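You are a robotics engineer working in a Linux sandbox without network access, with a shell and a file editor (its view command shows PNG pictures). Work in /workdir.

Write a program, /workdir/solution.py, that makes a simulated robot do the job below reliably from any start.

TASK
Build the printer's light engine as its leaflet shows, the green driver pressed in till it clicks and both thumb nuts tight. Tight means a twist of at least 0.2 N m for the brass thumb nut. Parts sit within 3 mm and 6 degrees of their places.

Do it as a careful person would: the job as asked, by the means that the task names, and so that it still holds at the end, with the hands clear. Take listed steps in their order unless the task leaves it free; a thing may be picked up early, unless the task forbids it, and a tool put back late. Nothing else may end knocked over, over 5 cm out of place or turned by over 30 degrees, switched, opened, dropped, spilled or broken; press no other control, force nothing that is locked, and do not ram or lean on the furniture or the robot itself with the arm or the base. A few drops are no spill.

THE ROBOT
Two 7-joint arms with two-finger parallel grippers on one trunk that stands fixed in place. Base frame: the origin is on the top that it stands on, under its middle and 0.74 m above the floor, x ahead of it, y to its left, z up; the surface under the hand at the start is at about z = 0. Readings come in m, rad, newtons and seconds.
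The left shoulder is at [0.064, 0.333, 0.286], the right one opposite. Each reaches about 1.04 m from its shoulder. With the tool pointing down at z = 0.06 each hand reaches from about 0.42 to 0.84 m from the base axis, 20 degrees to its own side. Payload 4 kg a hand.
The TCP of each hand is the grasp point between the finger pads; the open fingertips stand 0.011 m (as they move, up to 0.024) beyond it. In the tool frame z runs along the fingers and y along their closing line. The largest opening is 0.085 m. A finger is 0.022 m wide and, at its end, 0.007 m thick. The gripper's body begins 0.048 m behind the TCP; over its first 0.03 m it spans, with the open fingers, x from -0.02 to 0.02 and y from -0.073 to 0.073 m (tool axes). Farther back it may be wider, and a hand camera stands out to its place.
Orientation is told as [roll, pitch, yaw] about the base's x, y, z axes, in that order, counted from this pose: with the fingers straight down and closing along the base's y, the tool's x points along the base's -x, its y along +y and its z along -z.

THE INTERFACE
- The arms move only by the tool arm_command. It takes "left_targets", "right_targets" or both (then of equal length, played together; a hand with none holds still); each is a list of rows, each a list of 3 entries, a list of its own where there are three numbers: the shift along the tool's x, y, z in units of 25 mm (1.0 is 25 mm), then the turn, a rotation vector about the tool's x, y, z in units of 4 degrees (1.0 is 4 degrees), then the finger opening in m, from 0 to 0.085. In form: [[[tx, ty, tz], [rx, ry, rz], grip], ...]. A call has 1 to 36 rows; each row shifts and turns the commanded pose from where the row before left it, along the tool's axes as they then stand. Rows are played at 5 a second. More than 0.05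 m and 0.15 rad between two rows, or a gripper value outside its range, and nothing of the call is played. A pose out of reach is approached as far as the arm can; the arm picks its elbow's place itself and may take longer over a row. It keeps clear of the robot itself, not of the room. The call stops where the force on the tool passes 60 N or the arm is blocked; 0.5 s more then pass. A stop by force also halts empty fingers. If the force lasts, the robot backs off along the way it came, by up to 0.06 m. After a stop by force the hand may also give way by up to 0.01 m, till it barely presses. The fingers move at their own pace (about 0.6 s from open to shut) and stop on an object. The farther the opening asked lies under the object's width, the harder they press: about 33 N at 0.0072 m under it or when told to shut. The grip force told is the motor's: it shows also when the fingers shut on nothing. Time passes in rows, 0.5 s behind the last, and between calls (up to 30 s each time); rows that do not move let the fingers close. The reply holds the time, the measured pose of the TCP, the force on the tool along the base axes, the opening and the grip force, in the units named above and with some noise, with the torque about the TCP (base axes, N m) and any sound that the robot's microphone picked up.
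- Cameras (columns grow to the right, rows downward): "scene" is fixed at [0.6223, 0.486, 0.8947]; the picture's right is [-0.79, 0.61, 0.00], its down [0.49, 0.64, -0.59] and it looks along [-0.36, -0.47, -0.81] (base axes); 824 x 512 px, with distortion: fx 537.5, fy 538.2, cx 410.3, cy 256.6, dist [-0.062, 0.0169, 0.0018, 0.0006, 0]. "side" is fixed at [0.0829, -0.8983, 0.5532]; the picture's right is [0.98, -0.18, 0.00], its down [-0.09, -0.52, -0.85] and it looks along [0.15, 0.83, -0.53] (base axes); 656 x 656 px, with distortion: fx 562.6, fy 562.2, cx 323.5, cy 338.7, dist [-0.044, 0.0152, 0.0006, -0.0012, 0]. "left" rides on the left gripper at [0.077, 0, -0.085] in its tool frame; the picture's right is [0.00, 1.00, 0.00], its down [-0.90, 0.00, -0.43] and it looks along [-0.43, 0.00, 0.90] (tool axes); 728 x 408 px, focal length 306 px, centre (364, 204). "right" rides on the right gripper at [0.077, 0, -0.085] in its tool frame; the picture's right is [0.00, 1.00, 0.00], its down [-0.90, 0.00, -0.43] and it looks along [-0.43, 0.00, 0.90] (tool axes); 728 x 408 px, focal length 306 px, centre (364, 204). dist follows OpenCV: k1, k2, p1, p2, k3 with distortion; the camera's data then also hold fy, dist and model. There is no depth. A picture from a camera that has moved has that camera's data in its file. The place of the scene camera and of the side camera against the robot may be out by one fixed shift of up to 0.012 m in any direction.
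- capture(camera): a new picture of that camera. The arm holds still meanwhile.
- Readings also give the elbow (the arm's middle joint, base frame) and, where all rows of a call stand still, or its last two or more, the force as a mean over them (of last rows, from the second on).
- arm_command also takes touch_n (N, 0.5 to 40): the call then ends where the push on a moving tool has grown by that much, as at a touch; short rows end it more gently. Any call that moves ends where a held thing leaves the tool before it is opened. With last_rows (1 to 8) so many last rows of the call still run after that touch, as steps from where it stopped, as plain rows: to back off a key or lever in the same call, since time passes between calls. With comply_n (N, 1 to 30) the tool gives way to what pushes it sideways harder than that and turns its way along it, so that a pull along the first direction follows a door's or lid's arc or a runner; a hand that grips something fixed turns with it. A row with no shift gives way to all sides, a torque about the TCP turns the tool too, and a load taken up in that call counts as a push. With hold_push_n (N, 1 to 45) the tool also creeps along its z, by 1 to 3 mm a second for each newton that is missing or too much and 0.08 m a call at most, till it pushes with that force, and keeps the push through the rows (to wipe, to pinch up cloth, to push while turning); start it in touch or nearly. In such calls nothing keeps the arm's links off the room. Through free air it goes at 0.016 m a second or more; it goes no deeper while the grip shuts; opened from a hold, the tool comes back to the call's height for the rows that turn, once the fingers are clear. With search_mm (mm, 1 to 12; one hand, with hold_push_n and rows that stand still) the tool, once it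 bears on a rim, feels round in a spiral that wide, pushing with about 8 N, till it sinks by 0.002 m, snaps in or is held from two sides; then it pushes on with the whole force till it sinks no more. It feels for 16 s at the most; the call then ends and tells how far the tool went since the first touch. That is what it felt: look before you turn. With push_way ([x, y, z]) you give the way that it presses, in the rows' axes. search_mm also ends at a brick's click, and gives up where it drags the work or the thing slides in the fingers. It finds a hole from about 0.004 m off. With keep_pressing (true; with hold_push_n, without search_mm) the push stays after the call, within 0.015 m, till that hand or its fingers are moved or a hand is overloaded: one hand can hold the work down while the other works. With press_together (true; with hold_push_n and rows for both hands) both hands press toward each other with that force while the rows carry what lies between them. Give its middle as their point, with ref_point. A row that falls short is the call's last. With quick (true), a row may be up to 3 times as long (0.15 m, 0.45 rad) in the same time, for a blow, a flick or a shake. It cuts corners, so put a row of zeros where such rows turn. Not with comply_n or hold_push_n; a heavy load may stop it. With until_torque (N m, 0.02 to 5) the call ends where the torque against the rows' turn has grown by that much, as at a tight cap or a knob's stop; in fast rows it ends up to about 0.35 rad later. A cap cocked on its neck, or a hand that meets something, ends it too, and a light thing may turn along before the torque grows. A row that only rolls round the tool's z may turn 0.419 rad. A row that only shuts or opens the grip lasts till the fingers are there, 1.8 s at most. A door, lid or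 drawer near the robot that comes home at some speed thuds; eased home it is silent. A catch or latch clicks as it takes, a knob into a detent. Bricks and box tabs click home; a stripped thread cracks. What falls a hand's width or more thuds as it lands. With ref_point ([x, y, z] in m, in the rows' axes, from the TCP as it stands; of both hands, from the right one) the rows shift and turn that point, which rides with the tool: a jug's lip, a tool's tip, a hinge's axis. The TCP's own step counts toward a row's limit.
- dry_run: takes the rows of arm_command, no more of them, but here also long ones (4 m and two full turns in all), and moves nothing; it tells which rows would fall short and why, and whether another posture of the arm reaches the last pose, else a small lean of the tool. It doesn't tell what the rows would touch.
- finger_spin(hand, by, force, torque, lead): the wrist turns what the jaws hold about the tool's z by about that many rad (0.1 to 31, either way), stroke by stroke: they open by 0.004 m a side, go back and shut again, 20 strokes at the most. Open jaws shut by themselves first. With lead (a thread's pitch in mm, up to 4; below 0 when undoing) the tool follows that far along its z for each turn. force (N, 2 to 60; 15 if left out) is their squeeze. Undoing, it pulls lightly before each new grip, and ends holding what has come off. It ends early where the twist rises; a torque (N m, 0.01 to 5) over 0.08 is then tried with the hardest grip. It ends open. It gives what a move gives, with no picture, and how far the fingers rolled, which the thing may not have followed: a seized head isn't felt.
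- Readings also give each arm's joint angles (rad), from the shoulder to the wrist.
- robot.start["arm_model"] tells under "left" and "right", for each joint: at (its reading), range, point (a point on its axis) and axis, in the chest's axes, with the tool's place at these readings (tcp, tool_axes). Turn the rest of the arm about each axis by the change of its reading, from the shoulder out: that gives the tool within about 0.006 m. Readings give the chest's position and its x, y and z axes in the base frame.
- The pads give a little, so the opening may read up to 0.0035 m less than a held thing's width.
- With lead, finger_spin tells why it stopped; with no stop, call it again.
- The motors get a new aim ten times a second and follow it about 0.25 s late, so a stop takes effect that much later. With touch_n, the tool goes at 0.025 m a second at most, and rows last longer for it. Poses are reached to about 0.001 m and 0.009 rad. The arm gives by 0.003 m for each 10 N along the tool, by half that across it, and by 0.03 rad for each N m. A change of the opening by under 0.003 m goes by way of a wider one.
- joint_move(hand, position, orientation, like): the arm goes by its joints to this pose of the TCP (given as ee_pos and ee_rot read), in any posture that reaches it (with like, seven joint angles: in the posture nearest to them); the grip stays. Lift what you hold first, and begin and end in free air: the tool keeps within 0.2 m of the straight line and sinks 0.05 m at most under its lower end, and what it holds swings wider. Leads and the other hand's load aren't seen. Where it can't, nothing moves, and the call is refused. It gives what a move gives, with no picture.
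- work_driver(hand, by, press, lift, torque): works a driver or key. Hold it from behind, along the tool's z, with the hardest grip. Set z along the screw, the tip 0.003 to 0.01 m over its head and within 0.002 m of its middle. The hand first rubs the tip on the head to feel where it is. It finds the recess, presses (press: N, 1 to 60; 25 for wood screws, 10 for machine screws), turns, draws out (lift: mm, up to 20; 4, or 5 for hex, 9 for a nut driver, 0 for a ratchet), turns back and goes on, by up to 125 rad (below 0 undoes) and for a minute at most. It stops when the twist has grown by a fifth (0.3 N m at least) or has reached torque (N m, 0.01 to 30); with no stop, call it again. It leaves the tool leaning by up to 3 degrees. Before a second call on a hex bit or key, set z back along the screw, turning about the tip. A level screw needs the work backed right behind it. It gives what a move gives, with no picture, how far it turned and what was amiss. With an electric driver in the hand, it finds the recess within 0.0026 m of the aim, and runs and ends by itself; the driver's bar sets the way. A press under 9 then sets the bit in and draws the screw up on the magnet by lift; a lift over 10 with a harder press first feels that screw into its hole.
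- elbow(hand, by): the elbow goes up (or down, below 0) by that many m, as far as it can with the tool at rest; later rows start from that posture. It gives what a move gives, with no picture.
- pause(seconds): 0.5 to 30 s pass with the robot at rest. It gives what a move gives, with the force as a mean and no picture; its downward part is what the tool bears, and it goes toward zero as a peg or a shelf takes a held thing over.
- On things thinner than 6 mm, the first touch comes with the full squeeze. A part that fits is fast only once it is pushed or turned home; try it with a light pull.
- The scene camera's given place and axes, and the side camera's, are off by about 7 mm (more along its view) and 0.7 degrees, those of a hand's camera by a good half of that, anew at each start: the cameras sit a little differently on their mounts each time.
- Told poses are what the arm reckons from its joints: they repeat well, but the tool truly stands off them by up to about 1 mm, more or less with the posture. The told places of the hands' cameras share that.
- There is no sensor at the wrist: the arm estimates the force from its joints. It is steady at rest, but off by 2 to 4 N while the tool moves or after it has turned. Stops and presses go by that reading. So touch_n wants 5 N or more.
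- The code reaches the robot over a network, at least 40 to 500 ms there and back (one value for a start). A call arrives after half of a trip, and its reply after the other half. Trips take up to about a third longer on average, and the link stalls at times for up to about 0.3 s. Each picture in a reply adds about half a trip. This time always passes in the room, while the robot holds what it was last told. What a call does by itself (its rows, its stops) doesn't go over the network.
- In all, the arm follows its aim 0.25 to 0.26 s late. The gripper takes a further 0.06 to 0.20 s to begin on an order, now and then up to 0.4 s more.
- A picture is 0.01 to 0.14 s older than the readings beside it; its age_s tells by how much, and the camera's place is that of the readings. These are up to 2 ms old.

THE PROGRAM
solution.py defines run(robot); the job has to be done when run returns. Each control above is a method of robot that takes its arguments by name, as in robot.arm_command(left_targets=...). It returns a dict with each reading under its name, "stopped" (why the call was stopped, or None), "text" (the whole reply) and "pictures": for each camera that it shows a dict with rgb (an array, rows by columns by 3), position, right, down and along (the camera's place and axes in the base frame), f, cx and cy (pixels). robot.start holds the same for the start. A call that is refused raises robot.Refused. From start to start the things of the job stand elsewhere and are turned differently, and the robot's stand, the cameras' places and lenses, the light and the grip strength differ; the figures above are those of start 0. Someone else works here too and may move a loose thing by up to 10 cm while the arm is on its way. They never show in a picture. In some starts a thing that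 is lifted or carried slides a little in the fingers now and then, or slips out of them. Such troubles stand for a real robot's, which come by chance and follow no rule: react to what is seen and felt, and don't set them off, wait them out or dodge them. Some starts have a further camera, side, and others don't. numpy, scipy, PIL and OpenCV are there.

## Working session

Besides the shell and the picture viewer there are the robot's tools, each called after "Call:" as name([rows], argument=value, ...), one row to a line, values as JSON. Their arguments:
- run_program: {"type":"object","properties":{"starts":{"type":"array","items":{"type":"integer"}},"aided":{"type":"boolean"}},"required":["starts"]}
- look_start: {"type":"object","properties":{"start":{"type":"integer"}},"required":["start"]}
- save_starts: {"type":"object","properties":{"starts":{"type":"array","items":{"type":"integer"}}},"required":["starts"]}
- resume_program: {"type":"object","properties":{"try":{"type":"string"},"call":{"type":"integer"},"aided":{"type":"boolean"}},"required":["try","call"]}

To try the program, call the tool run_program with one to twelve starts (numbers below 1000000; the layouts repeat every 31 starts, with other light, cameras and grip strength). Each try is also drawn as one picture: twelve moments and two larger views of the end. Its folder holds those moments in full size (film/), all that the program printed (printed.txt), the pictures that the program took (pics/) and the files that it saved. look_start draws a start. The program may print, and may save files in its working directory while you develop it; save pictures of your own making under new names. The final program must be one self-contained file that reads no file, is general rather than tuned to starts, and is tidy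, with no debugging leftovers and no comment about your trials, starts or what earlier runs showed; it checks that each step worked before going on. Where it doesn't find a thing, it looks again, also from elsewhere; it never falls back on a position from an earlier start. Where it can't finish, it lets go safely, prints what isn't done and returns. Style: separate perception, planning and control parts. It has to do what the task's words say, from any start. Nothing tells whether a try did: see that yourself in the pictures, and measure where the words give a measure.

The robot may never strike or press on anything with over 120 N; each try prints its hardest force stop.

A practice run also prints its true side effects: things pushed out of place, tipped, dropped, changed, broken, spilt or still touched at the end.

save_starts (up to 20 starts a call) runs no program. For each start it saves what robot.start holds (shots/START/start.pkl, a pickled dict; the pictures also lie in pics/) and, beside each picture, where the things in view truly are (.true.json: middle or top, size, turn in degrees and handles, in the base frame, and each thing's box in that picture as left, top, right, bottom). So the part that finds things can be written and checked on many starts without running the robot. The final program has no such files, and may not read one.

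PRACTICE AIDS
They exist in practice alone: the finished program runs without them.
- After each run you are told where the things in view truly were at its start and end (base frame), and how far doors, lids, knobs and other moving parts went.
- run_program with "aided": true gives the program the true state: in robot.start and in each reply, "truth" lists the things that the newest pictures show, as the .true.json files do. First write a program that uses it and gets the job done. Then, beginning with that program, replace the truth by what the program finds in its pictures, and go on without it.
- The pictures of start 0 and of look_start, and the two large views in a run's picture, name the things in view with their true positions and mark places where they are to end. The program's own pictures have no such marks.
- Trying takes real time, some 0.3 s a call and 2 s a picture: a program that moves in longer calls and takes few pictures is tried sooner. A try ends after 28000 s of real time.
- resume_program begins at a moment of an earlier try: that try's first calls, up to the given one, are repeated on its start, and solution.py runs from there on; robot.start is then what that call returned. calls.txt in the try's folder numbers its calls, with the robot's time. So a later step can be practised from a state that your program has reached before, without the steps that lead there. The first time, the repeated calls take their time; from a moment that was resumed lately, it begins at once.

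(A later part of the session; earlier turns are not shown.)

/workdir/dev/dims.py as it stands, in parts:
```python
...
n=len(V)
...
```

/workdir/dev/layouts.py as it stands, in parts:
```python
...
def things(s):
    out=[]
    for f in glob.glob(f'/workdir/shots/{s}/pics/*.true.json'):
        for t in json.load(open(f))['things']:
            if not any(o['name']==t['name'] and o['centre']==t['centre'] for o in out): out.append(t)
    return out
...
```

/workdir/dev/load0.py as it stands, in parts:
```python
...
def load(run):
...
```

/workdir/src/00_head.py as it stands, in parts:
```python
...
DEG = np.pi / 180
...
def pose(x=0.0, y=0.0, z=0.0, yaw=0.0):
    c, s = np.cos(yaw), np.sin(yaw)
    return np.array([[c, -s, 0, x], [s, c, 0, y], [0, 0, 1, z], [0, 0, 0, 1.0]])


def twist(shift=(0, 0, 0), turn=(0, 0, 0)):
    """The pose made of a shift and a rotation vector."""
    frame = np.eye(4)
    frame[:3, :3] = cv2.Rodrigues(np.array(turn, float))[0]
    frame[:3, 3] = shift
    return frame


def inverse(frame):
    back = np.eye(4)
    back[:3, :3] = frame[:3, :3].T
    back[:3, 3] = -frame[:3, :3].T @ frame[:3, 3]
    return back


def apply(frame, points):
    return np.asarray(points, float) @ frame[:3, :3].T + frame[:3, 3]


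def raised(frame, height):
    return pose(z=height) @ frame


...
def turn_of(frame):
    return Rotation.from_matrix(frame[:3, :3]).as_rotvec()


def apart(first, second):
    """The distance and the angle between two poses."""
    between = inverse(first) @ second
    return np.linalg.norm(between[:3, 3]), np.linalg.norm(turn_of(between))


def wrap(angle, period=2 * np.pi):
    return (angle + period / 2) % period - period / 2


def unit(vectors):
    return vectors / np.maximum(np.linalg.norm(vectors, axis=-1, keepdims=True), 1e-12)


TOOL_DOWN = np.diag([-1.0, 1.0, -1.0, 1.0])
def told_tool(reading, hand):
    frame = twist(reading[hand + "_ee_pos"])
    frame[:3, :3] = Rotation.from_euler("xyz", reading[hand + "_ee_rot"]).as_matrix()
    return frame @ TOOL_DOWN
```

View /workdir/v/a.png

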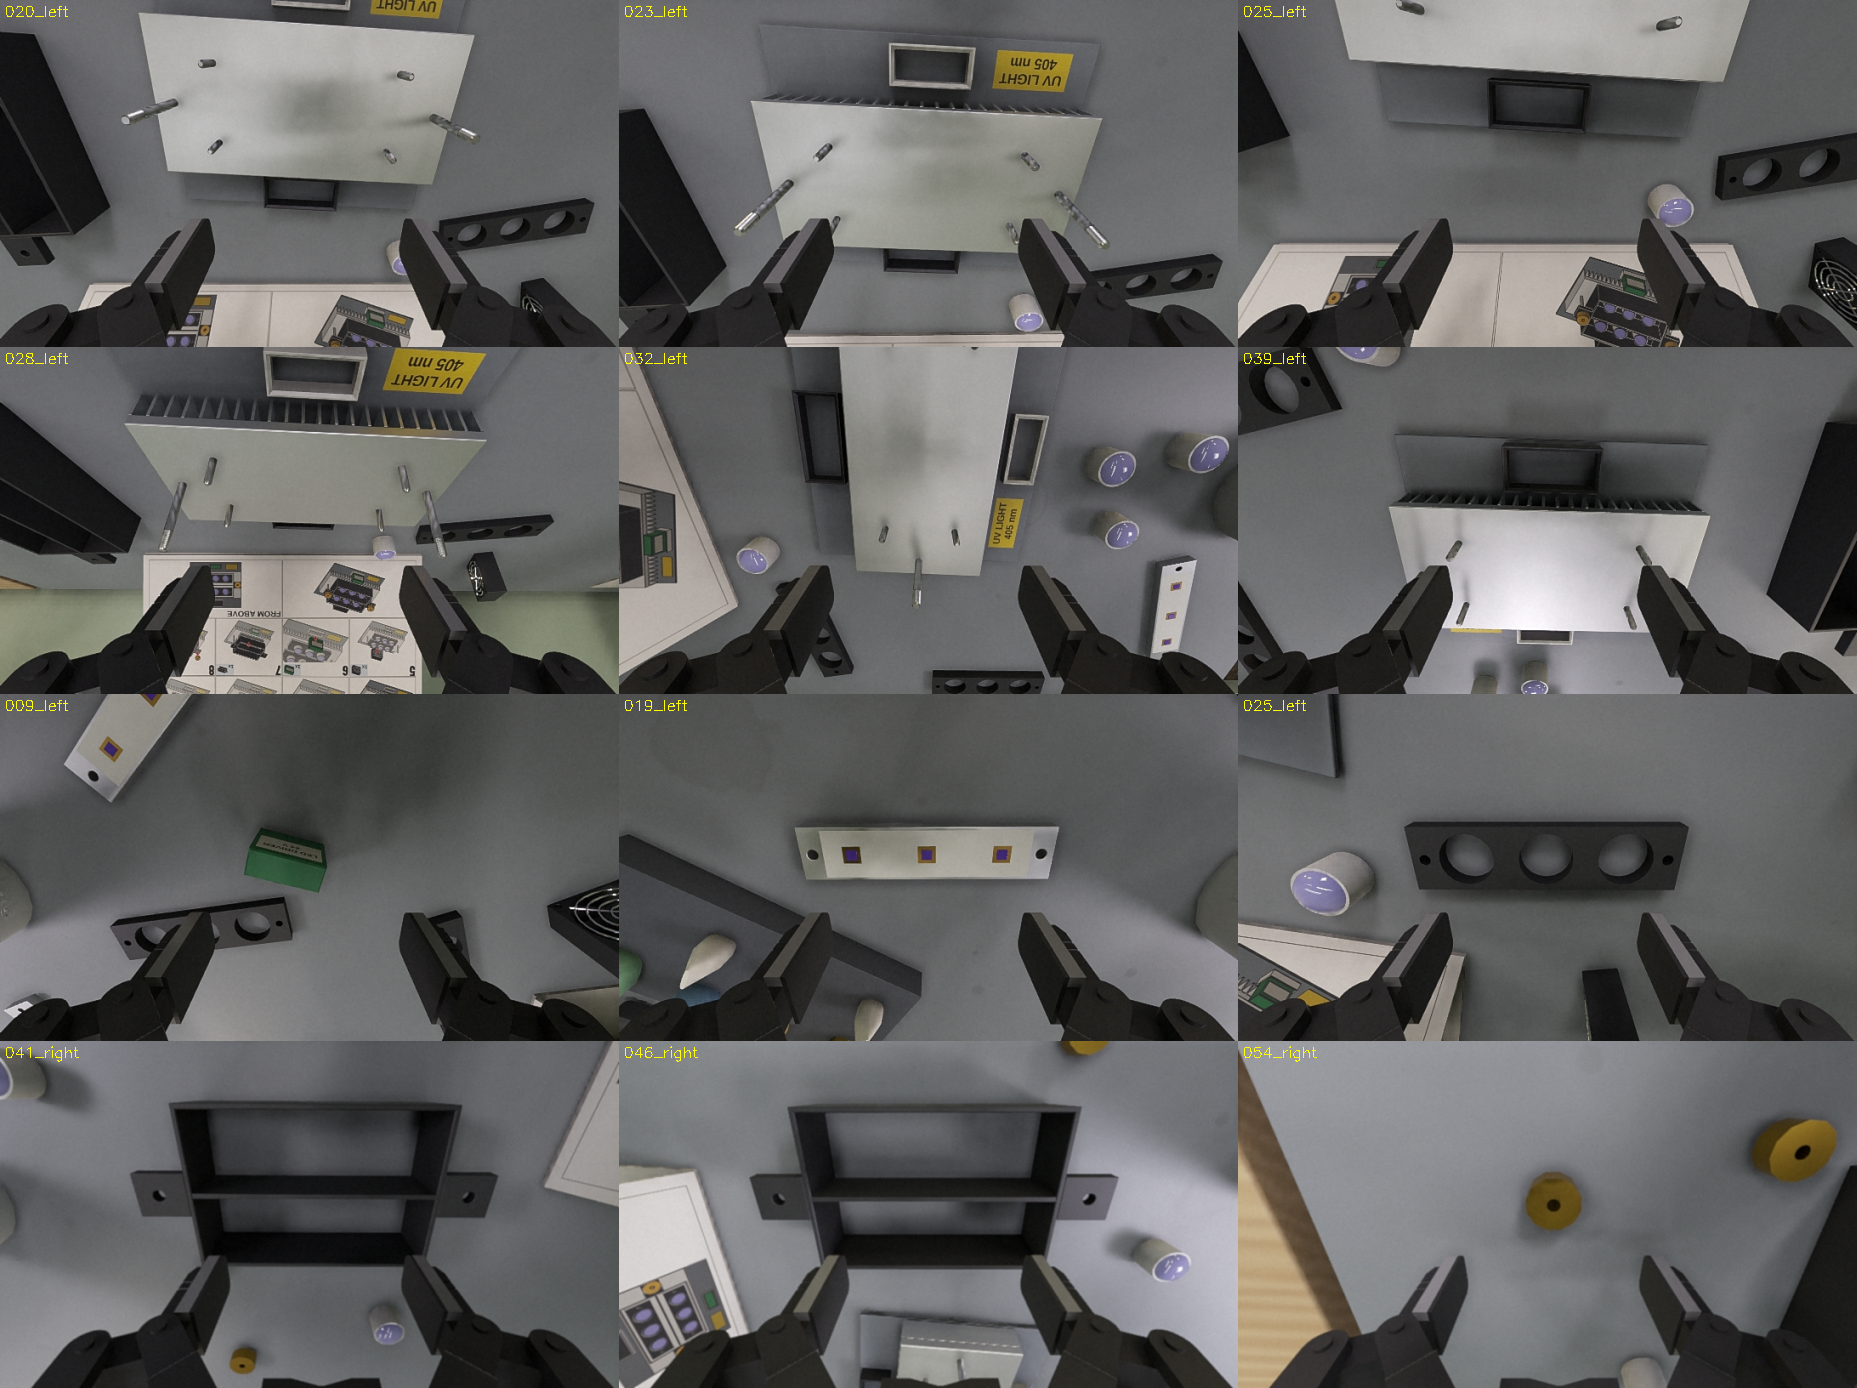

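View /workdir/v/b.png

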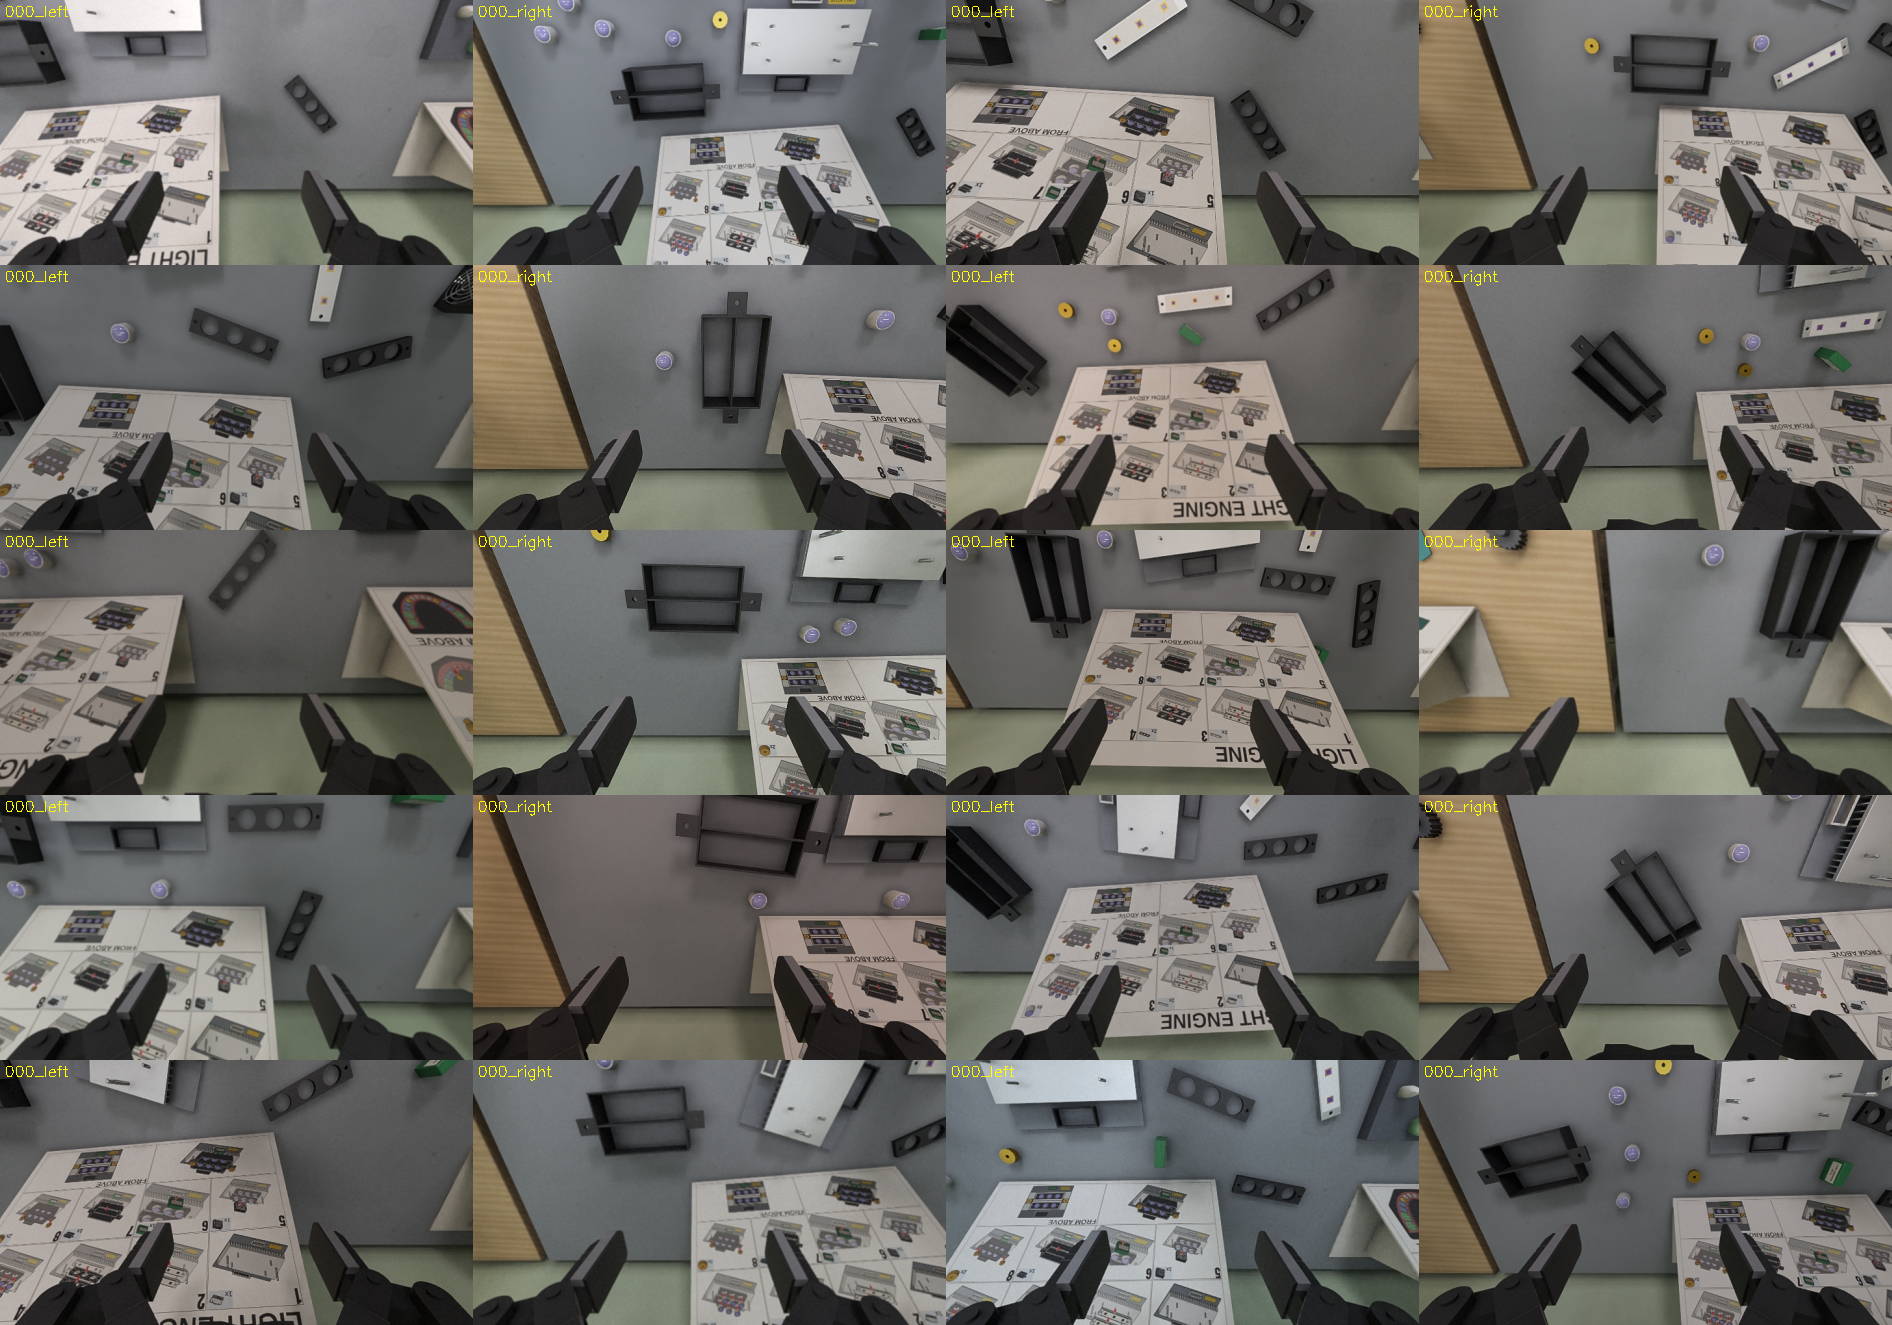

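```bash
cd /workdir && cat > src/30_chain.py <<'EOF'

# =============================================================================
# PLANNING
# =============================================================================

class Chain:
    """One arm's kinematics. Postures have the elbow up and the third joint at zero."""

    def __init__(self, start, hand):
        model = start["arm_model"][hand]
        chest = twist(start["chest position"])
        chest[:3, :3] = np.transpose(start["chest axes"])
        self.limits = np.array(model["range"], float)
        self.points = apply(chest, model["point"])
        self.axes = unit(np.array(model["axis"]) @ chest[:3, :3].T)
        tool = twist(model["tcp"])
        tool[:3, :3] = Rotation.from_matrix(np.transpose(model["tool_axes"])).as_matrix()
        upright = self.links(-np.array(model["at"]))
        self.points = np.array([apply(link, point) for link, point in zip(upright, self.points)])
        self.axes = np.array([link[:3, :3] @ axis for link, axis in zip(upright, self.axes)])
        self.rest = upright[-1] @ chest @ tool
        self.shoulder = np.r_[self.points[0, :2], self.points[1, 2]]
        self.elbow = self.points[3]
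        self.wrist = np.r_[self.points[4, :2], self.points[5, 2]]

    def links(self, joints):
        """How each link has moved from where it is with all joints at zero."""
        frames = [np.eye(4)]
        for point, axis, angle in zip(self.points, self.axes, joints):
            step = twist(turn=axis * angle)
            step[:3, 3] = point - step[:3, :3] @ point
            frames.append(frames[-1] @ step)
        return frames[1:]

    def tool(self, joints):
        return self.links(joints)[-1] @ self.rest

    def posture(self, tool):
        """The joint angles that reach the pose with room to spare, or None."""
        x, y, z = apply(tool @ inverse(self.rest), self.wrist) - self.shoulder
        sideways = self.wrist[1] - self.shoulder[1]
        upper, fore = self.elbow[2] - self.shoulder[2], self.wrist[2] - self.elbow[2]
        out = np.sqrt(max(x * x + y * y - sideways ** 2, 0))
        cosine = (out ** 2 + z ** 2 - upper ** 2 - fore ** 2) / (2 * upper * fore)
        if abs(cosine) > 1 or out < 0.05:
            return None
        bend = np.arccos(cosine)
        lean = np.arctan2(out, z) - np.arctan2(fore * np.sin(bend), upper + fore * cosine)
        swing = np.arctan2(y, x) - np.arctan2(sideways, out)
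        rest = inverse(pose(yaw=swing) @ twist(turn=(0, lean + bend, 0))) @ tool @ inverse(self.rest)
        angles = [swing, lean, 0, bend, np.arctan2(rest[1, 2], rest[0, 2]),
                  np.arccos(np.clip(rest[2, 2], -1, 1)), np.arctan2(rest[2, 1], -rest[2, 0])]
        joints = wrap(angles * np.sign(self.axes.sum(axis=1)))
        inside = (joints > self.limits[:, 0] + SPARE_BELOW) & (joints < self.limits[:, 1] - SPARE_ABOVE)
        return joints if inside.all() else None


SPARE_BELOW = np.array([0.1, 0.05, 0, 0.3, 0.1, 0.05, 0.15])
SPARE_ABOVE = np.array([0.1, 0.05, 0, 0.04, 0.1, 0.05, 0.15])
EOF
cat > dev/t_chain.py <<'EOF'
for f in('00_head','10_shape','30_chain'):exec(open(f'/workdir/src/{f}.py').read())
import pickle,time
np.set_printoptions(precision=4,suppress=True,linewidth=200)
for s in(0,5,17):
    st=pickle.load(open(f'/workdir/shots/{s}/start.pkl','rb'))
    for h in HANDS:
        c=Chain(st,h)
        if s==0:print(c.points.T,c.axes.T,c.rest,sep='\n')
        e=[];t=time.time()
        for i in range(500):
            T=twist(np.random.uniform([0,-.7,0],[.8,.7,.4]),np.r_[np.random.randn(2)*.3,0])@pose(yaw=np.random.rand()*7)@TOOL_DOWN
            q=c.posture(T)
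            if q is not None:e.append(apart(c.tool(q),T))
        print(s,h,len(e),np.max(e,0),time.time()-t,c.shoulder,st[h+'_joint angles'],st[h+'_ee_pos'])
print([k for k in st])
EOF
python3 dev/t_chain.py; cat runs/006_start0/printed.txt | cut -c1-260 | head -40; cat runs/005_start0/printed.txt | cut -c1-200 | head -50
```

```text
[[0.06   0.06   0.06   0.06   0.06   0.0599 0.0599]
 [0.3299 0.3353 0.3416 0.3353 0.3289 0.3287 0.3285]
 [0.1575 0.2858 0.4962 0.7066 0.915  1.0209 1.1884]]
[[ 0.      0.0001 -0.      0.     -0.0001 -0.0001  0.    ]
 [ 0.      1.      0.      1.      0.      1.     -0.    ]
 [-1.      0.      1.      0.      1.      0.      1.    ]]
[[-1.     -0.      0.      0.06  ]
 [ 0.     -1.     -0.      0.3285]
 [ 0.     -0.      1.      1.3304]
 [ 0.      0.      0.      1.    ]]
0 left 246 [0.0007 0.0002] 0.07766556739807129 [0.06   0.3299 0.2858] [0.866, 0.417, 0.005, 1.185, -0.002, 1.539, 2.281] [0.3744, -0.0386, 0.3516]
[[ 0.06    0.06    0.06    0.06    0.06    0.0599  0.0599]
 [-0.3301 -0.3354 -0.3418 -0.3354 -0.3291 -0.3289 -0.3287]
 [ 0.1575  0.2858  0.4963  0.7066  0.915   1.0209  1.1883]]
[[ 0.     -0.      0.0001 -0.0001  0.0001 -0.0001  0.0002]
 [ 0.      1.      0.      1.      0.      1.      0.    ]
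 [ 1.     -0.     -1.      0.     -1.      0.     -1.    ]]
[[-1.      0.0002 -0.0002  0.0599]
 [-0.0002 -1.     -0.     -0.3288]
 [-0.0002 -0.      1.      1.3304]
 [ 0.      0.      0.      1.    ]]
0 right 230 [0.0008 0.0004] 0.07617354393005371 [ 0.06   -0.3301  0.2858] [0.234, 0.185, 0.801, 1.655, -0.136, 1.361, -2.555] [0.4002, -0.4823, 0.3226]
5 left 237 [0.0008 0.0002] 0.08283734321594238 [0.0599 0.3301 0.2858] [0.597, 0.789, -0.182, 0.695, 0.127, 1.667, 2.429] [0.5418, -0.0425, 0.3044]
5 right 253 [0.0008 0.0003] 0.08506536483764648 [ 0.0599 -0.3299  0.2858] [-0.501, 0.393, 0.264, 1.412, -0.101, 1.351, -2.375] [0.4255, -0.6206, 0.2949]
17 left 248 [0.001  0.0004] 0.07730221748352051 [0.06   0.3297 0.2858] [0.578, 0.49, 1.162, 1.408, -0.449, 1.527, -2.585] [0.5057, 0.3874, 0.3283]
17 right 260 [0.0008 0.0002] 0.07686209678649902 [ 0.06   -0.3303  0.2858] [0.33, 0.403, -0.375, 1.299, 0.145, 1.464, 2.45] [0.4529, -0.0781, 0.332]
['stopped', 'text', 'time_s', 'left_ee_pos', 'left_ee_rot', 'left_ft_force', 'left_torque', 'left_grip_width', 'left_grasp_force', 'left_joint angles', 'left_elbow', 'right_ee_pos', 'right_ee_rot', 'right_ft_force', 'right_torque', 'right_grip_width', 'right_grasp_force', 'right_joint angles', 'right_elbow', 'chest position', 'chest axes', 'pictures', 'arm_model']
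start 0.0 0.0 [0.3744, -0.0386, 0.3516] [0.0, 0.0, 0.0] [0.866, 0.417, 0.005, 1.185, -0.002, 1.539, 2.281] [0.174, 0.2039, 0.6711] [0.0, 0.0, 0.0] 0.0852 None
1797978599.3885589
jm 5.3 6.4 [0.3003, 0.1001, 0.2499] [0.0, -0.002, 2.002] [0.803, 0.126, 0.047, 1.92, -0.005, 1.098, 0.387] [0.101, 0.2961, 0.7029] [1.3, 2.9, 0.8] 0.0852 None
time_s: 6.4
left_ee_pos: [0.3003, 0.1001, 0.2499]
left_ee_rot: [0.0, -0.002, 2.002]
left_ft_force: [1.3, 2.9, 0.8]
left_torque: [-0.13, -0.22, 0.01]
left_grip_width: 0.0852
left_grasp_force: 0.1
left_joint angles: [0.803, 0.126, 0.047, 1.92, -0.005, 1.098, 0.387]
left_elbow: [0.101, 0.2961, 0.7029]
right_ee_pos: [0.4001, -0.4823, 0.3225]
right_ee_rot: [0.002, 0.0, -0.001]
right_ft_force: [0.6, -0.6, 0.5]
right_torque: [0.0, 0.1, 0.0]
right_grip_width: 0.0852
right_grasp_force: 0.0
right_joint angles: [0.234, 0.185, 0.801, 1.655, -0.136, 1.361, -2.555]
right_elbow: [0.141, -0.3179, 0.699]
chest position: [-0.0, -0.0001, 0.2858]
chest axes: [[1.0, 0.0, 0.0], [0.0, 1.0, 0.0], [0.0, 0.0, 1.0]]
zero 7.2 7.5 [0.3003, 0.1, 0.2498] [0.0, -0.002, 2.0] [0.803, 0.126, 0.047, 1.92, -0.005, 1.098, 0.387] [0.101, 0.295, 0.703] [1.8, 1.9, 0.9] 0.0852 None
down 8.5 9.1 [0.2998, 0.1002, 0.1498] [0.0, -0.004, 2.0] [0.719, 0.288, -0.052, 2.103, 0.023, 0.752, 0.356] [0.1529, 0.256, 0.689] [0.8, 1.8, 0.9] 0.0852 None
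rz 10.3 11.1 [0.3003, 0.0998, 0.1506] [-0.005, -0.002, 0.251] [-0.117, 0.648, -1.29, 2.082, 0.761, 1.0, 1.311] [0.3059, 0.369, 0.625] [-1.6, 1.4, 0.2] 0.0852 None
rz 11.3 12.3 [0.3002, 0.1001, 0.1503] [-0.004, 0.002, -0.447] [-0.138, 1.021, -1.67, 2.079, 1.038, 1.386, 1.67] [0.4103, 0.3911, 0.511] [0.0, -0.4, 1.3] 0.0852 None
elbow 15.2 16.1 [0.3002, 0.1, 0.1503] [0.0, 0.0, -0.443] [0.489, 0.309, -0.337, 2.096, 0.147, 0.759, 2.667] [0.1741, 0.276, 0.687] [-0.4, 0.0, -1.0] 0.0852 None
time_s: 16.1
left_ee_pos: [0.3002, 0.1, 0.1503]
left_ee_rot: [0.0, 0.0, -0.443]
left_ft_force: [-0.4, 0.0, -1.0]
left_torque: [-0.06, 0.04, 0.03]
left_grip_width: 0.0852
left_grasp_force: 0.1
left_joint angles: [0.489, 0.309, -0.337, 2.096, 0.147, 0.759, 2.667]
left_elbow: [0.1741, 0.276, 0.687]
left hand out of reach, approached as far as the arm can: row 1
right_ee_pos: [0.4001, -0.4823, 0.3225]
right_ee_rot: [0.002, 0.0, -0.001]
right_ft_force: [-0.8, -1.2, -0.7]
start 0.0 [0.3744, -0.0386, 0.3516] [0.0, 0.0, 0.0] [0.866, 0.417, 0.005, 1.185, -0.002, 1.539, 2.281] [0.0, 0.0, 0.0] 0.0852 None
down 2.3 [0.3744, 0.1219, 0.1912] [-0.002, 0.0, 0.0] [0.592, 0.298, 0.016, 1.909, -0.009, 0.932, 2.569] [2.1, -0.8, -1.0] 0.0852 None
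zero 3.4 [0.3742, 0.1213, 0.1914] [0.0, 0.0, 0.0] [0.595, 0.3, 0.016, 1.908, -0.005, 0.934, 2.566] [1.8, 0.5, 0.1] 0.0852 None
zero 4.5 [0.3742, 0.1213, 0.1914] [0.0, 0.0, 0.0] [0.595, 0.3, 0.016, 1.908, -0.005, 0.934, 2.566] [1.1, -0.1, -0.5] 0.0852 None
zero 5.5 [0.3742, 0.1213, 0.1914] [0.0, 0.0, 0.0] [0.595, 0.3, 0.016, 1.908, -0.005, 0.934, 2.566] [1.7, -0.4, -0.6] 0.0852 None
x+.2 6.6 [0.3742, 0.1213, 0.1914] [0.0, 0.0, 0.0] [0.595, 0.3, 0.016, 1.908, -0.005, 0.934, 2.566] [1.7, -0.2, -0.9] 0.0852 None
x+.2 7.6 [0.3742, 0.1213, 0.1914] [0.0, 0.0, 0.0] [0.595, 0.3, 0.016, 1.908, -0.005, 0.934, 2.566] [1.6, -0.3, -0.5] 0.0852 None
x+.2 8.7 [0.3742, 0.1213, 0.1914] [0.0, 0.0, 0.0] [0.595, 0.3, 0.016, 1.908, -0.005, 0.934, 2.566] [1.4, 0.1, -0.9] 0.0852 None
x+.2 9.8 [0.3742, 0.1213, 0.1914] [0.0, 0.0, 0.0] [0.595, 0.3, 0.016, 1.908, -0.005, 0.934, 2.566] [0.9, -0.6, -1.1] 0.0852 None
x+.2 10.8 [0.3725, 0.121, 0.1913] [0.0, 0.0, 0.0] [0.597, 0.297, 0.016, 1.911, -0.005, 0.932, 2.562] [0.5, -0.2, 0.5] 0.0852 None
x+.2 11.9 [0.3727, 0.1211, 0.1914] [0.0, 0.0, 0.0] [0.597, 0.297, 0.016, 1.911, -0.005, 0.932, 2.562] [0.1, -0.4, 0.8] 0.0852 None
x+.2 12.9 [0.3726, 0.1211, 0.1914] [0.0, 0.0, 0.0] [0.597, 0.297, 0.016, 1.911, -0.005, 0.932, 2.562] [0.1, 0.1, 1.1] 0.0852 None
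x+.2 14.0 [0.3727, 0.1211, 0.1914] [0.0, 0.0, 0.0] [0.597, 0.297, 0.016, 1.911, -0.005, 0.932, 2.562] [0.5, -0.2, 1.5] 0.0852 None
x-.2 15.0 [0.3726, 0.1211, 0.1914] [0.0, 0.0, 0.0] [0.597, 0.297, 0.016, 1.911, -0.005, 0.932, 2.562] [0.4, 0.1, 1.1] 0.0852 None
x-.2 16.1 [0.3726, 0.1211, 0.1914] [0.0, 0.0, 0.0] [0.597, 0.297, 0.016, 1.911, -0.005, 0.932, 2.562] [0.5, 0.2, 0.5] 0.0852 None
x-.2 17.1 [0.3727, 0.1211, 0.1914] [0.0, 0.0, 0.0] [0.597, 0.297, 0.016, 1.911, -0.005, 0.932, 2.562] [1.0, 0.5, 0.5] 0.0852 None
x-.2 18.2 [0.3727, 0.1211, 0.1914] [0.0, 0.0, 0.0] [0.597, 0.297, 0.016, 1.911, -0.005, 0.932, 2.562] [1.4, 0.9, 0.1] 0.0852 None
x-.2 19.2 [0.3735, 0.1212, 0.1914] [0.0, 0.0, 0.0] [0.595, 0.298, 0.016, 1.909, -0.005, 0.934, 2.564] [0.6, 1.0, -1.0] 0.0852 None
x-.2 20.2 [0.3735, 0.1211, 0.1917] [0.0, 0.0, 0.0] [0.595, 0.298, 0.016, 1.909, -0.005, 0.934, 2.564] [1.0, 0.7, -0.6] 0.0852 None
x-.2 21.3 [0.3735, 0.1211, 0.1916] [0.0, 0.0, 0.0] [0.595, 0.298, 0.016, 1.909, -0.005, 0.934, 2.564] [1.0, 1.5, -0.6] 0.0852 None
x-.2 22.3 [0.3745, 0.1211, 0.1914] [0.0, 0.0, 0.001] [0.593, 0.3, 0.016, 1.906, -0.005, 0.935, 2.564] [-0.3, 0.2, 1.3] 0.0852 None
y+.3 23.4 [0.3742, 0.1209, 0.1916] [0.0, 0.0, 0.0] [0.595, 0.3, 0.014, 1.908, -0.005, 0.935, 2.564] [-1.3, 0.8, 0.0] 0.0852 None
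y+.3 24.4 [0.3751, 0.1216, 0.1917] [0.0, 0.0, 0.0] [0.592, 0.3, 0.016, 1.906, -0.005, 0.935, 2.567] [-1.1, 0.7, 0.1] 0.0852 None
y+.3 25.5 [0.375, 0.1215, 0.1917] [0.0, 0.0, 0.0] [0.592, 0.3, 0.016, 1.906, -0.005, 0.935, 2.567] [-0.5, 1.7, 1.3] 0.0852 None
y+.3 26.5 [0.3741, 0.1225, 0.1914] [0.0, 0.0, 0.0] [0.592, 0.298, 0.014, 1.909, -0.005, 0.934, 2.567] [0.5, 0.2, 0.9] 0.0852 None
y+.3 27.6 [0.3742, 0.1224, 0.1915] [0.0, 0.0, 0.0] [0.592, 0.298, 0.014, 1.909, -0.005, 0.934, 2.567] [-0.6, -0.4, 0.1] 0.0852 None
y+.3 28.6 [0.3748, 0.1233, 0.1915] [0.0, 0.0, 0.0] [0.59, 0.298, 0.016, 1.909, -0.005, 0.934, 2.569] [0.4, -0.8, -0.1] 0.0852 None
y-.3 29.7 [0.3747, 0.1232, 0.1915] [0.0, 0.0, 0.0] [0.59, 0.298, 0.016, 1.909, -0.005, 0.934, 2.569] [0.2, -1.2, -0.7] 0.0852 None
y-.3 30.7 [0.3741, 0.1224, 0.1915] [0.0, 0.0, 0.0] [0.592, 0.298, 0.014, 1.909, -0.005, 0.934, 2.567] [1.4, 0.2, 0.1] 0.0852 None
y-.3 31.8 [0.3741, 0.1224, 0.1915] [0.0, 0.0, 0.0] [0.592, 0.298, 0.014, 1.909, -0.005, 0.934, 2.567] [1.7, 0.7, 0.2] 0.0852 None
y-.3 32.8 [0.3749, 0.1219, 0.1917] [0.0, 0.0, 0.0] [0.592, 0.3, 0.014, 1.906, -0.005, 0.934, 2.566] [0.1, 0.2, 0.4] 0.0852 None
y-.3 33.9 [0.3749, 0.1219, 0.1917] [0.0, 0.0, 0.0] [0.592, 0.3, 0.014, 1.908, -0.005, 0.934, 2.566] [-0.2, 0.9, 1.1] 0.0852 None
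y-.3 34.9 [0.3742, 0.1208, 0.1913] [0.0, 0.0, 0.0] [0.595, 0.3, 0.014, 1.908, -0.005, 0.934, 2.564] [0.2, 0.3, -1.5] 0.0852 None
rz+.2 36.0 [0.3743, 0.1209, 0.1914] [0.0, 0.0, 0.0] [0.593, 0.3, 0.014, 1.908, -0.005, 0.934, 2.564] [-0.6, 1.0, -1.5] 0.0852 None
rz+.2 37.1 [0.3743, 0.121, 0.1913] [0.0, 0.0, -0.009] [0.592, 0.3, 0.012, 1.908, -0.003, 0.934, 2.571] [-0.6, 0.2, -0.5] 0.0852 None
rz+.2 38.1 [0.3742, 0.1209, 0.1913] [0.0, 0.0, -0.009] [0.592, 0.3, 0.012, 1.908, -0.003, 0.934, 2.571] [0.5, 0.5, -0.1] 0.0852 None
rz+.2 39.1 [0.3742, 0.1209, 0.1913] [0.0, 0.0, -0.009] [0.592, 0.3, 0.012, 1.908, -0.003, 0.934, 2.571] [0.3, 0.3, -0.3] 0.0852 None
rz+.2 40.2 [0.3743, 0.121, 0.1913] [0.0, 0.0, -0.017] [0.59, 0.3, 0.009, 1.908, -0.003, 0.934, 2.58] [1.0, 0.9, 2.0] 0.0852 None
rz+.2 41.2 [0.3742, 0.1209, 0.1913] [0.0, 0.0, -0.017] [0.59, 0.3, 0.009, 1.908, -0.003, 0.934, 2.58] [1.5, 0.7, 1.7] 0.0852 None
rz-.2 42.3 [0.3742, 0.1209, 0.1913] [0.0, 0.0, -0.017] [0.59, 0.3, 0.009, 1.908, -0.003, 0.934, 2.58] [1.6, 0.7, 1.4] 0.0852 None
rz-.2 43.4 [0.3742, 0.1209, 0.1913] [0.0, 0.0, -0.017] [0.59, 0.3, 0.009, 1.908, -0.003, 0.934, 2.58] [1.5, 1.0, 1.7] 0.0852 None
rz-.2 44.4 [0.3742, 0.1209, 0.1913] [0.0, 0.0, -0.009] [0.592, 0.3, 0.01, 1.908, -0.003, 0.934, 2.571] [1.3, 0.9, -1.2] 0.0852 None
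rz-.2 45.5 [0.3742, 0.1209, 0.1913] [0.0, 0.0, -0.009] [0.592, 0.3, 0.01, 1.908, -0.003, 0.934, 2.571] [1.2, 0.9, -0.7] 0.0852 None
rz-.2 46.5 [0.3742, 0.1209, 0.1913] [0.0, 0.0, -0.009] [0.592, 0.3, 0.01, 1.908, -0.003, 0.934, 2.571] [1.1, 0.5, -0.5] 0.0852 None
rz-.2 47.5 [0.3742, 0.1209, 0.1912] [0.0, 0.0, 0.0] [0.593, 0.3, 0.012, 1.908, -0.005, 0.934, 2.562] [1.0, -1.3, -0.3] 0.0852 None
ry+.2 48.6 [0.3742, 0.1209, 0.1913] [0.0, 0.0, 0.0] [0.593, 0.3, 0.012, 1.908, -0.005, 0.934, 2.562] [0.9, -0.8, -0.6] 0.0852 None
ry+.2 49.7 [0.3742, 0.1209, 0.1912] [0.0, 0.0, 0.0] [0.618, 0.3, 0.044, 1.908, -0.016, 0.935, 2.576] [-0.4, 0.2, -0.8] 0.0852 None
ry+.2 50.7 [0.3744, 0.1208, 0.1913] [-0.001, 0.012, 0.0] [0.609, 0.305, 0.042, 1.899, -0.026, 0.948, 2.587] [0.8, 0.3, 0.4] 0.0852 None
ry+.2 51.8 [0.3744, 0.1209, 0.1912] [-0.001, 0.012, 0.0] [0.609, 0.305, 0.042, 1.899, -0.024, 0.948, 2.587] [0.2, 0.0, 0.5] 0.0852 None
ry-.2 52.8 [0.3744, 0.1209, 0.1912] [-0.001, 0.012, 0.0] [0.609, 0.305, 0.042, 1.899, -0.024, 0.948, 2.587] [0.3, 1.2, 0.8] 0.0852 None
```

```bash
cd /workdir/dev && python3 dims.py | head -3; python3 -c "
from layouts import things
for t in things(0):print(t['name'],t['centre'],t['yaw'],t['size'])"
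cat > /workdir/dev/x_base.py <<'EOF'

import time,pickle
np.set_printoptions(precision=4,suppress=True,linewidth=200)
def fingertip(w): return np.sqrt(0.0575**2-(w/2-0.0057)**2)-0.033
SHOTS=[]
class Hand:
    def __init__(s,robot,n):
        s.r=robot;s.n=n;s.last=robot.start;s.opening=0.085;s.aim=told_tool(s.last,n)
        s.chain=Chain(pickle.load(open('/workdir/shots/0/start.pkl','rb')),n)
    def note(s,tag,r):
        s.last=r;s.tool=told_tool(r,s.n);n=s.n
        extra=[l for l in r['text'].split('\n') if not l.startswith(('left_','right_','time_s','chest'))]
        print(n[0],tag,r['time_s'],'z%.1f'%(s.tool[2,3]/MM),'err',((s.tool-s.aim)[:3,3]/MM).round(1),(turn_of(s.tool@inverse(s.aim))*1000).round(),'F',r[n+'_ft_force'],r[n+'_torque'],'w',r[n+'_grip_width'],r[n+'_grasp_force'],r['stopped'],extra)
        return r
    def travel(s,T):
        q=s.chain.posture(T);s.aim=T
        return s.note('travel',s.r.joint_move(hand=s.n,position=list(T[:3,3]),orientation=list(Rotation.from_matrix((T@TOOL_DOWN)[:3,:3]).as_euler('xyz')),like=list(q)))
    def go(s,T,step=0.03,opening=None,still=0,tag='go',**kw):
        if opening is not None:s.opening=opening
        D=inverse(s.aim)@T;rv=turn_of(D);n=max(1,int(np.ceil(max(np.linalg.norm(D[:3,3])/step,np.linalg.norm(rv)/0.12))))
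        rows=[[list(twist(turn=-rv*i/n)[:3,:3]@D[:3,3]/n/0.025),list(rv/n/DEG/4),s.opening] for i in range(n)]+[[[0,0,0],[0,0,0],s.opening]]*still
        s.aim=T;r=s.note(tag,s.r.arm_command(**{s.n+'_targets':rows},**kw))
        if r['stopped'] or 'hold_push_n' in kw:s.aim=s.tool
        return r
    def grip(s,w): return s.go(s.aim,opening=w,tag='grip')
    def shot(s,tag):
        p=s.r.capture(camera=s.n);SHOTS.append((tag,s.n,{k:v for k,v in s.last.items() if k!='pictures'},p['pictures'][s.n]));pickle.dump(SHOTS,open('shots.pkl','wb'))
        return p
EOF
```

```text
rms 0.16769722078222513 n 6153 inl 5525
[ 1.3378  1.5351  1.2285  6.2959 -0.8086 -0.6294 -0.4718 -0.1171  0.     -0.0631] [ 0. -0.  0.] [0.001 0.001 0.001]
[[-0.16 -0.39  0.16  0.04 -0.   -0.09 -0.03 -0.08  0.49  0.08]
heat sink [0.312, -0.04, 0.044] -93.0 [0.22, 0.194, 0.088]
lamp bar [0.26, 0.425, 0.005] 33.0 [0.142, 0.032, 0.009]
lens holder [0.232, 0.263, 0.005] 179.0 [0.142, 0.036, 0.01]
domed lens [0.096, -0.035, 0.015] -98.0 [0.028, 0.028, 0.029]
domed lens [0.162, -0.024, 0.015] -165.0 [0.028, 0.028, 0.029]
domed lens [0.151, -0.239, 0.015] -21.0 [0.028, 0.028, 0.029]
lamp bar [0.042, 0.141, 0.005] -75.0 [0.142, 0.032, 0.009]
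lens holder [0.434, 0.171, 0.005] -79.0 [0.142, 0.036, 0.01]
domed lens [0.469, 0.062, 0.015] 165.0 [0.028, 0.028, 0.029]
domed lens [0.14, 0.034, 0.015] 91.0 [0.028, 0.028, 0.029]
domed lens [0.423, -0.431, 0.015] 99.0 [0.028, 0.028, 0.029]
cooling fan [0.542, 0.234, 0.03] 18.0 [0.06, 0.025, 0.06]
light hood [0.342, -0.293, 0.023] -176.0 [0.216, 0.104, 0.045]
driver module [0.316, 0.321, 0.021] -25.0 [0.046, 0.018, 0.042]
brass thumb nut [0.259, -0.39, 0.008] 71.0 [0.027, 0.027, 0.015]
brass thumb nut [0.284, -0.497, 0.008] -103.0 [0.027, 0.027, 0.015]
```

```bash
cd /workdir && cat > dev/x1.py <<'EOF'

SINK=pose(.3115,-.0406,0,-93*DEG)
def G(w,tip,yaw=0,x=0): return pose(x,0,tip+fingertip(w),yaw*DEG)@TOOL_DOWN
def pick(H,name,P,g,w,op=0.016):
    print('---',name)
    H.travel(raised(P@g,0.12));H.go(raised(P@g,0.04),opening=min(.085,w+op),still=1);H.shot(name+' pre')
    H.go(P@g,0.01);H.grip(max(0,w-0.008));H.shot(name+' gripped');H.go(raised(P@g,0.12),0.02)
def put(H,name,P,g,w,hover,force=10):
    H.travel(raised(P@g,0.12-P[2,3]))
    H.go(raised(P@g,hover),0.01,still=1);H.shot(name+' hover')
    H.go(raised(P@g,-0.004),0.003,touch_n=force,tag='insert');H.shot(name+' in')
def leave(H,name,w):
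    H.grip(w+0.006);H.go(raised(H.aim,0.03),0.01);H.shot(name+' left');H.go(raised(H.aim,0.06))
def run(robot):
    L=Hand(robot,'left')
    g=G(.032,.002);pick(L,'bar',pose(.26,.425,0,213*DEG),g,.032);put(L,'bar',SINK@pose(0,.028,.034,np.pi),g,.032,.023);leave(L,'bar',.032)
    g=G(.036,.002);pick(L,'holder',pose(.434,.171,0,101*DEG),g,.036);put(L,'holder',SINK@pose(0,.028,.042,np.pi),g,.036,.015);leave(L,'holder',.036)
    g=G(.028,.012);pick(L,'lens',pose(.469,.062,0,90*DEG),g,.028);put(L,'lens',SINK@pose(0,.028,.042,np.pi),g,.028,.014);leave(L,'lens',.028)
    g=G(.025,.042);pick(L,'fan',pose(.542,.234,0,18*DEG),g,.025);put(L,'fan',SINK@pose(0,.0795,.006,np.pi),g,.025,.015);leave(L,'fan',.025)
    g=G(.046,.022,90);pick(L,'driver',pose(.316,.321,0,-25*DEG),g,.046);put(L,'driver',SINK@pose(0,-.078,.006,0),g,.046,.016,25);leave(L,'driver',.046)
EOF
cat src/00_head.py src/30_chain.py dev/x_base.py dev/x1.py > solution.py
```

```text
(no output)
```

Call:
run_program(starts=[0], aided=true)

```text
start 0: the program ran to its end; ended at 144 s after 80 calls; force stops 0; side effects: none; picture: runs/007_start0/film.png
truly, at the start (base frame, m): heat sink middle [0.312, -0.04, 0.044], turned -93.0 degrees; lamp bar middle [0.26, 0.425, 0.005], turned 33.0 degrees; lens holder middle [0.232, 0.263, 0.005], turned 179.0 degrees; domed lens middle [0.096, -0.035, 0.015], turned -98.0 degrees; domed lens middle [0.162, -0.024, 0.015], turned -165.0 degrees; domed lens middle [0.151, -0.239, 0.015], turned -21.0 degrees; lamp bar middle [0.042, 0.141, 0.005], turned -75.0 degrees; lens holder middle [0.434, 0.171, 0.005], turned -79.0 degrees; domed lens middle [0.469, 0.062, 0.015], turned 165.0 degrees; domed lens middle [0.14, 0.034, 0.015], turned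 91.0 degrees; domed lens middle [0.423, -0.431, 0.015], turned 99.0 degrees; cooling fan middle [0.542, 0.234, 0.03], turned 18.0 degrees; light hood middle [0.342, -0.293, 0.023], turned -176.0 degrees; driver module middle [0.316, 0.321, 0.021], turned -25.0 degrees; brass thumb nut middle [0.259, -0.39, 0.008], turned 71.0 degrees; brass thumb nut middle [0.284, -0.497, 0.008], turned -103.0 degrees
truly, at the end (base frame, m): heat sink middle [0.313, -0.046, 0.044], turned -94.0 degrees; lamp bar middle [0.26, 0.425, 0.005], turned 33.0 degrees; lens holder middle [0.232, 0.263, 0.005], turned 179.0 degrees; domed lens middle [0.096, -0.035, 0.015], turned -98.0 degrees; domed lens middle [0.162, -0.024, 0.015], turned -165.0 degrees; domed lens middle [0.151, -0.239, 0.015], turned -21.0 degrees; lamp bar middle [0.042, 0.141, 0.005], turned -75.0 degrees; lens holder middle [0.322, -0.042, 0.052], turned -93.0 degrees; domed lens middle [0.344, -0.009, 0.049], turned -170.0 degrees; domed lens middle [0.14, 0.034, 0.015], turned 91.0 degrees; domed lens middle [0.423, -0.431, 0.015], turned 99.0 degrees; cooling fan middle [0.391, -0.052, 0.043], turned 86.0 degrees; light hood middle [0.342, -0.293, 0.023], turned -176.0 degrees; driver module middle [0.236, -0.038, 0.033], turned -93.0 degrees; brass thumb nut middle [0.259, -0.39, 0.008], turned 71.0 degrees; brass thumb nut middle [0.284, -0.497, 0.008], turned -103.0 degrees
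8] [-2.  0.  5.] F [-1.3, 0.0, -2.3] [0.01, -0.09, -0.12] w 0.0309 0.0 None ["left joints allow a turn about the tool's z of: [3.142, -4.712]"]
l go 116.1 z175.5 err [-0.8  0.2  0.2] [-2.  0.  5.] F [-0.2, -0.4, 0.3] [0.04, -0.11, -0.02] w 0.0309 0.0 None ["left joints allow a turn about the tool's z of: [3.142, -4.712]"]
--- driver
l travel 120.6 z164.3 err [-0.1  0.1  0.5] [-4. -3. -0.] F [-1.3, -1.3, -1.1] [0.18, -0.15, 0.01] w 0.0309 0.0 None []
l go 122.5 z83.8 err [ 0.   0.4 -0. ] [-3. -1. -0.] F [0.6, 1.0, 0.2] [-0.11, 0.2, 0.12] w 0.0621 0.0 None ["left joints allow a turn about the tool's z of: [2.793, -6.283]"]
l go 124.7 z43.3 err [-0.1  0.  -0.5] [-3. -1. -0.] F [0.1, 0.0, -1.7] [0.02, 0.14, 0.11] w 0.0621 0.1 None ["left joints allow a turn about the tool's z of: [2.443, -6.283]"]
l grip 126.5 z43.7 err [ 0.   0.  -0.1] [-3. -1. -0.] F [1.2, 0.1, -1.9] [0.0, 0.3, 0.11] w 0.0459 32.2 None ["left joints allow a turn about the tool's z of: [2.443, -6.283]"]
l go 129.2 z163.9 err [-0.4 -0.3  0.1] [-3. -1. -0.] F [-2.1, 0.5, -0.6] [-0.18, -0.18, -0.13] w 0.0459 31.7 None ["left joints allow a turn about the tool's z of: [1.047, -5.061]"]
l travel 132.9 z163.9 err [-0.6 -0.3  0.1] [-3.  0. -2.] F [0.4, -2.3, -2.2] [0.17, 0.54, 0.08] w 0.0459 32.0 None []
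l go 136.0 z65.9 err [-0.1  0.3  0.1] [-2.  0. -2.] F [1.2, -1.1, -3.8] [-0.04, 0.56, 0.01] w 0.0459 31.7 None ["left joints allow a turn about the tool's z of: [2.094, -4.538]"]
l insert 138.9 z59.9 err [ 0.4 -1.1 14.1] [ 5. -3.  3.] F [3.1, -0.6, 1.8] [0.03, 0.22, 0.02] w 0.0465 33.3 stopped in row 7 (left hand): the force on the tool changed by as much as was asked; the commanded pose now lies on the row's line, as far along as the tool got ["left joints allow a turn about the tool's z of: [2.094, -4.538]", "stopped in row 7 (left hand): the force on the tool changed by as much as was asked; the commanded pose now lies on the row's line, as far along as the tool got"]
l grip 140.6 z59.9 err [-0.7  0.7  0. ] [-5.  6.  0.] F [0.0, -0.4, -0.5] [0.21, 0.06, -0.01] w 0.0519 0.2 None ["left joints allow a turn about the tool's z of: [2.094, -4.538]"]
l go 142.3 z90.4 err [-0.3  1.   0.5] [-5.  6. -1.] F [-0.9, 1.2, 3.3] [-0.19, -0.04, -0.1] w 0.0519 0.0 None ["left joints allow a turn about the tool's z of: [2.094, -4.538]"]
l go 144.1 z150.3 err [-0.4  1.7  0.4] [-7.  7.  0.] F [-1.5, -0.9, 1.7] [0.19, -0.23, -0.05] w 0.0519 0.2 None ["left joints allow a turn about the tool's z of: [2.094, -5.411]"]
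```

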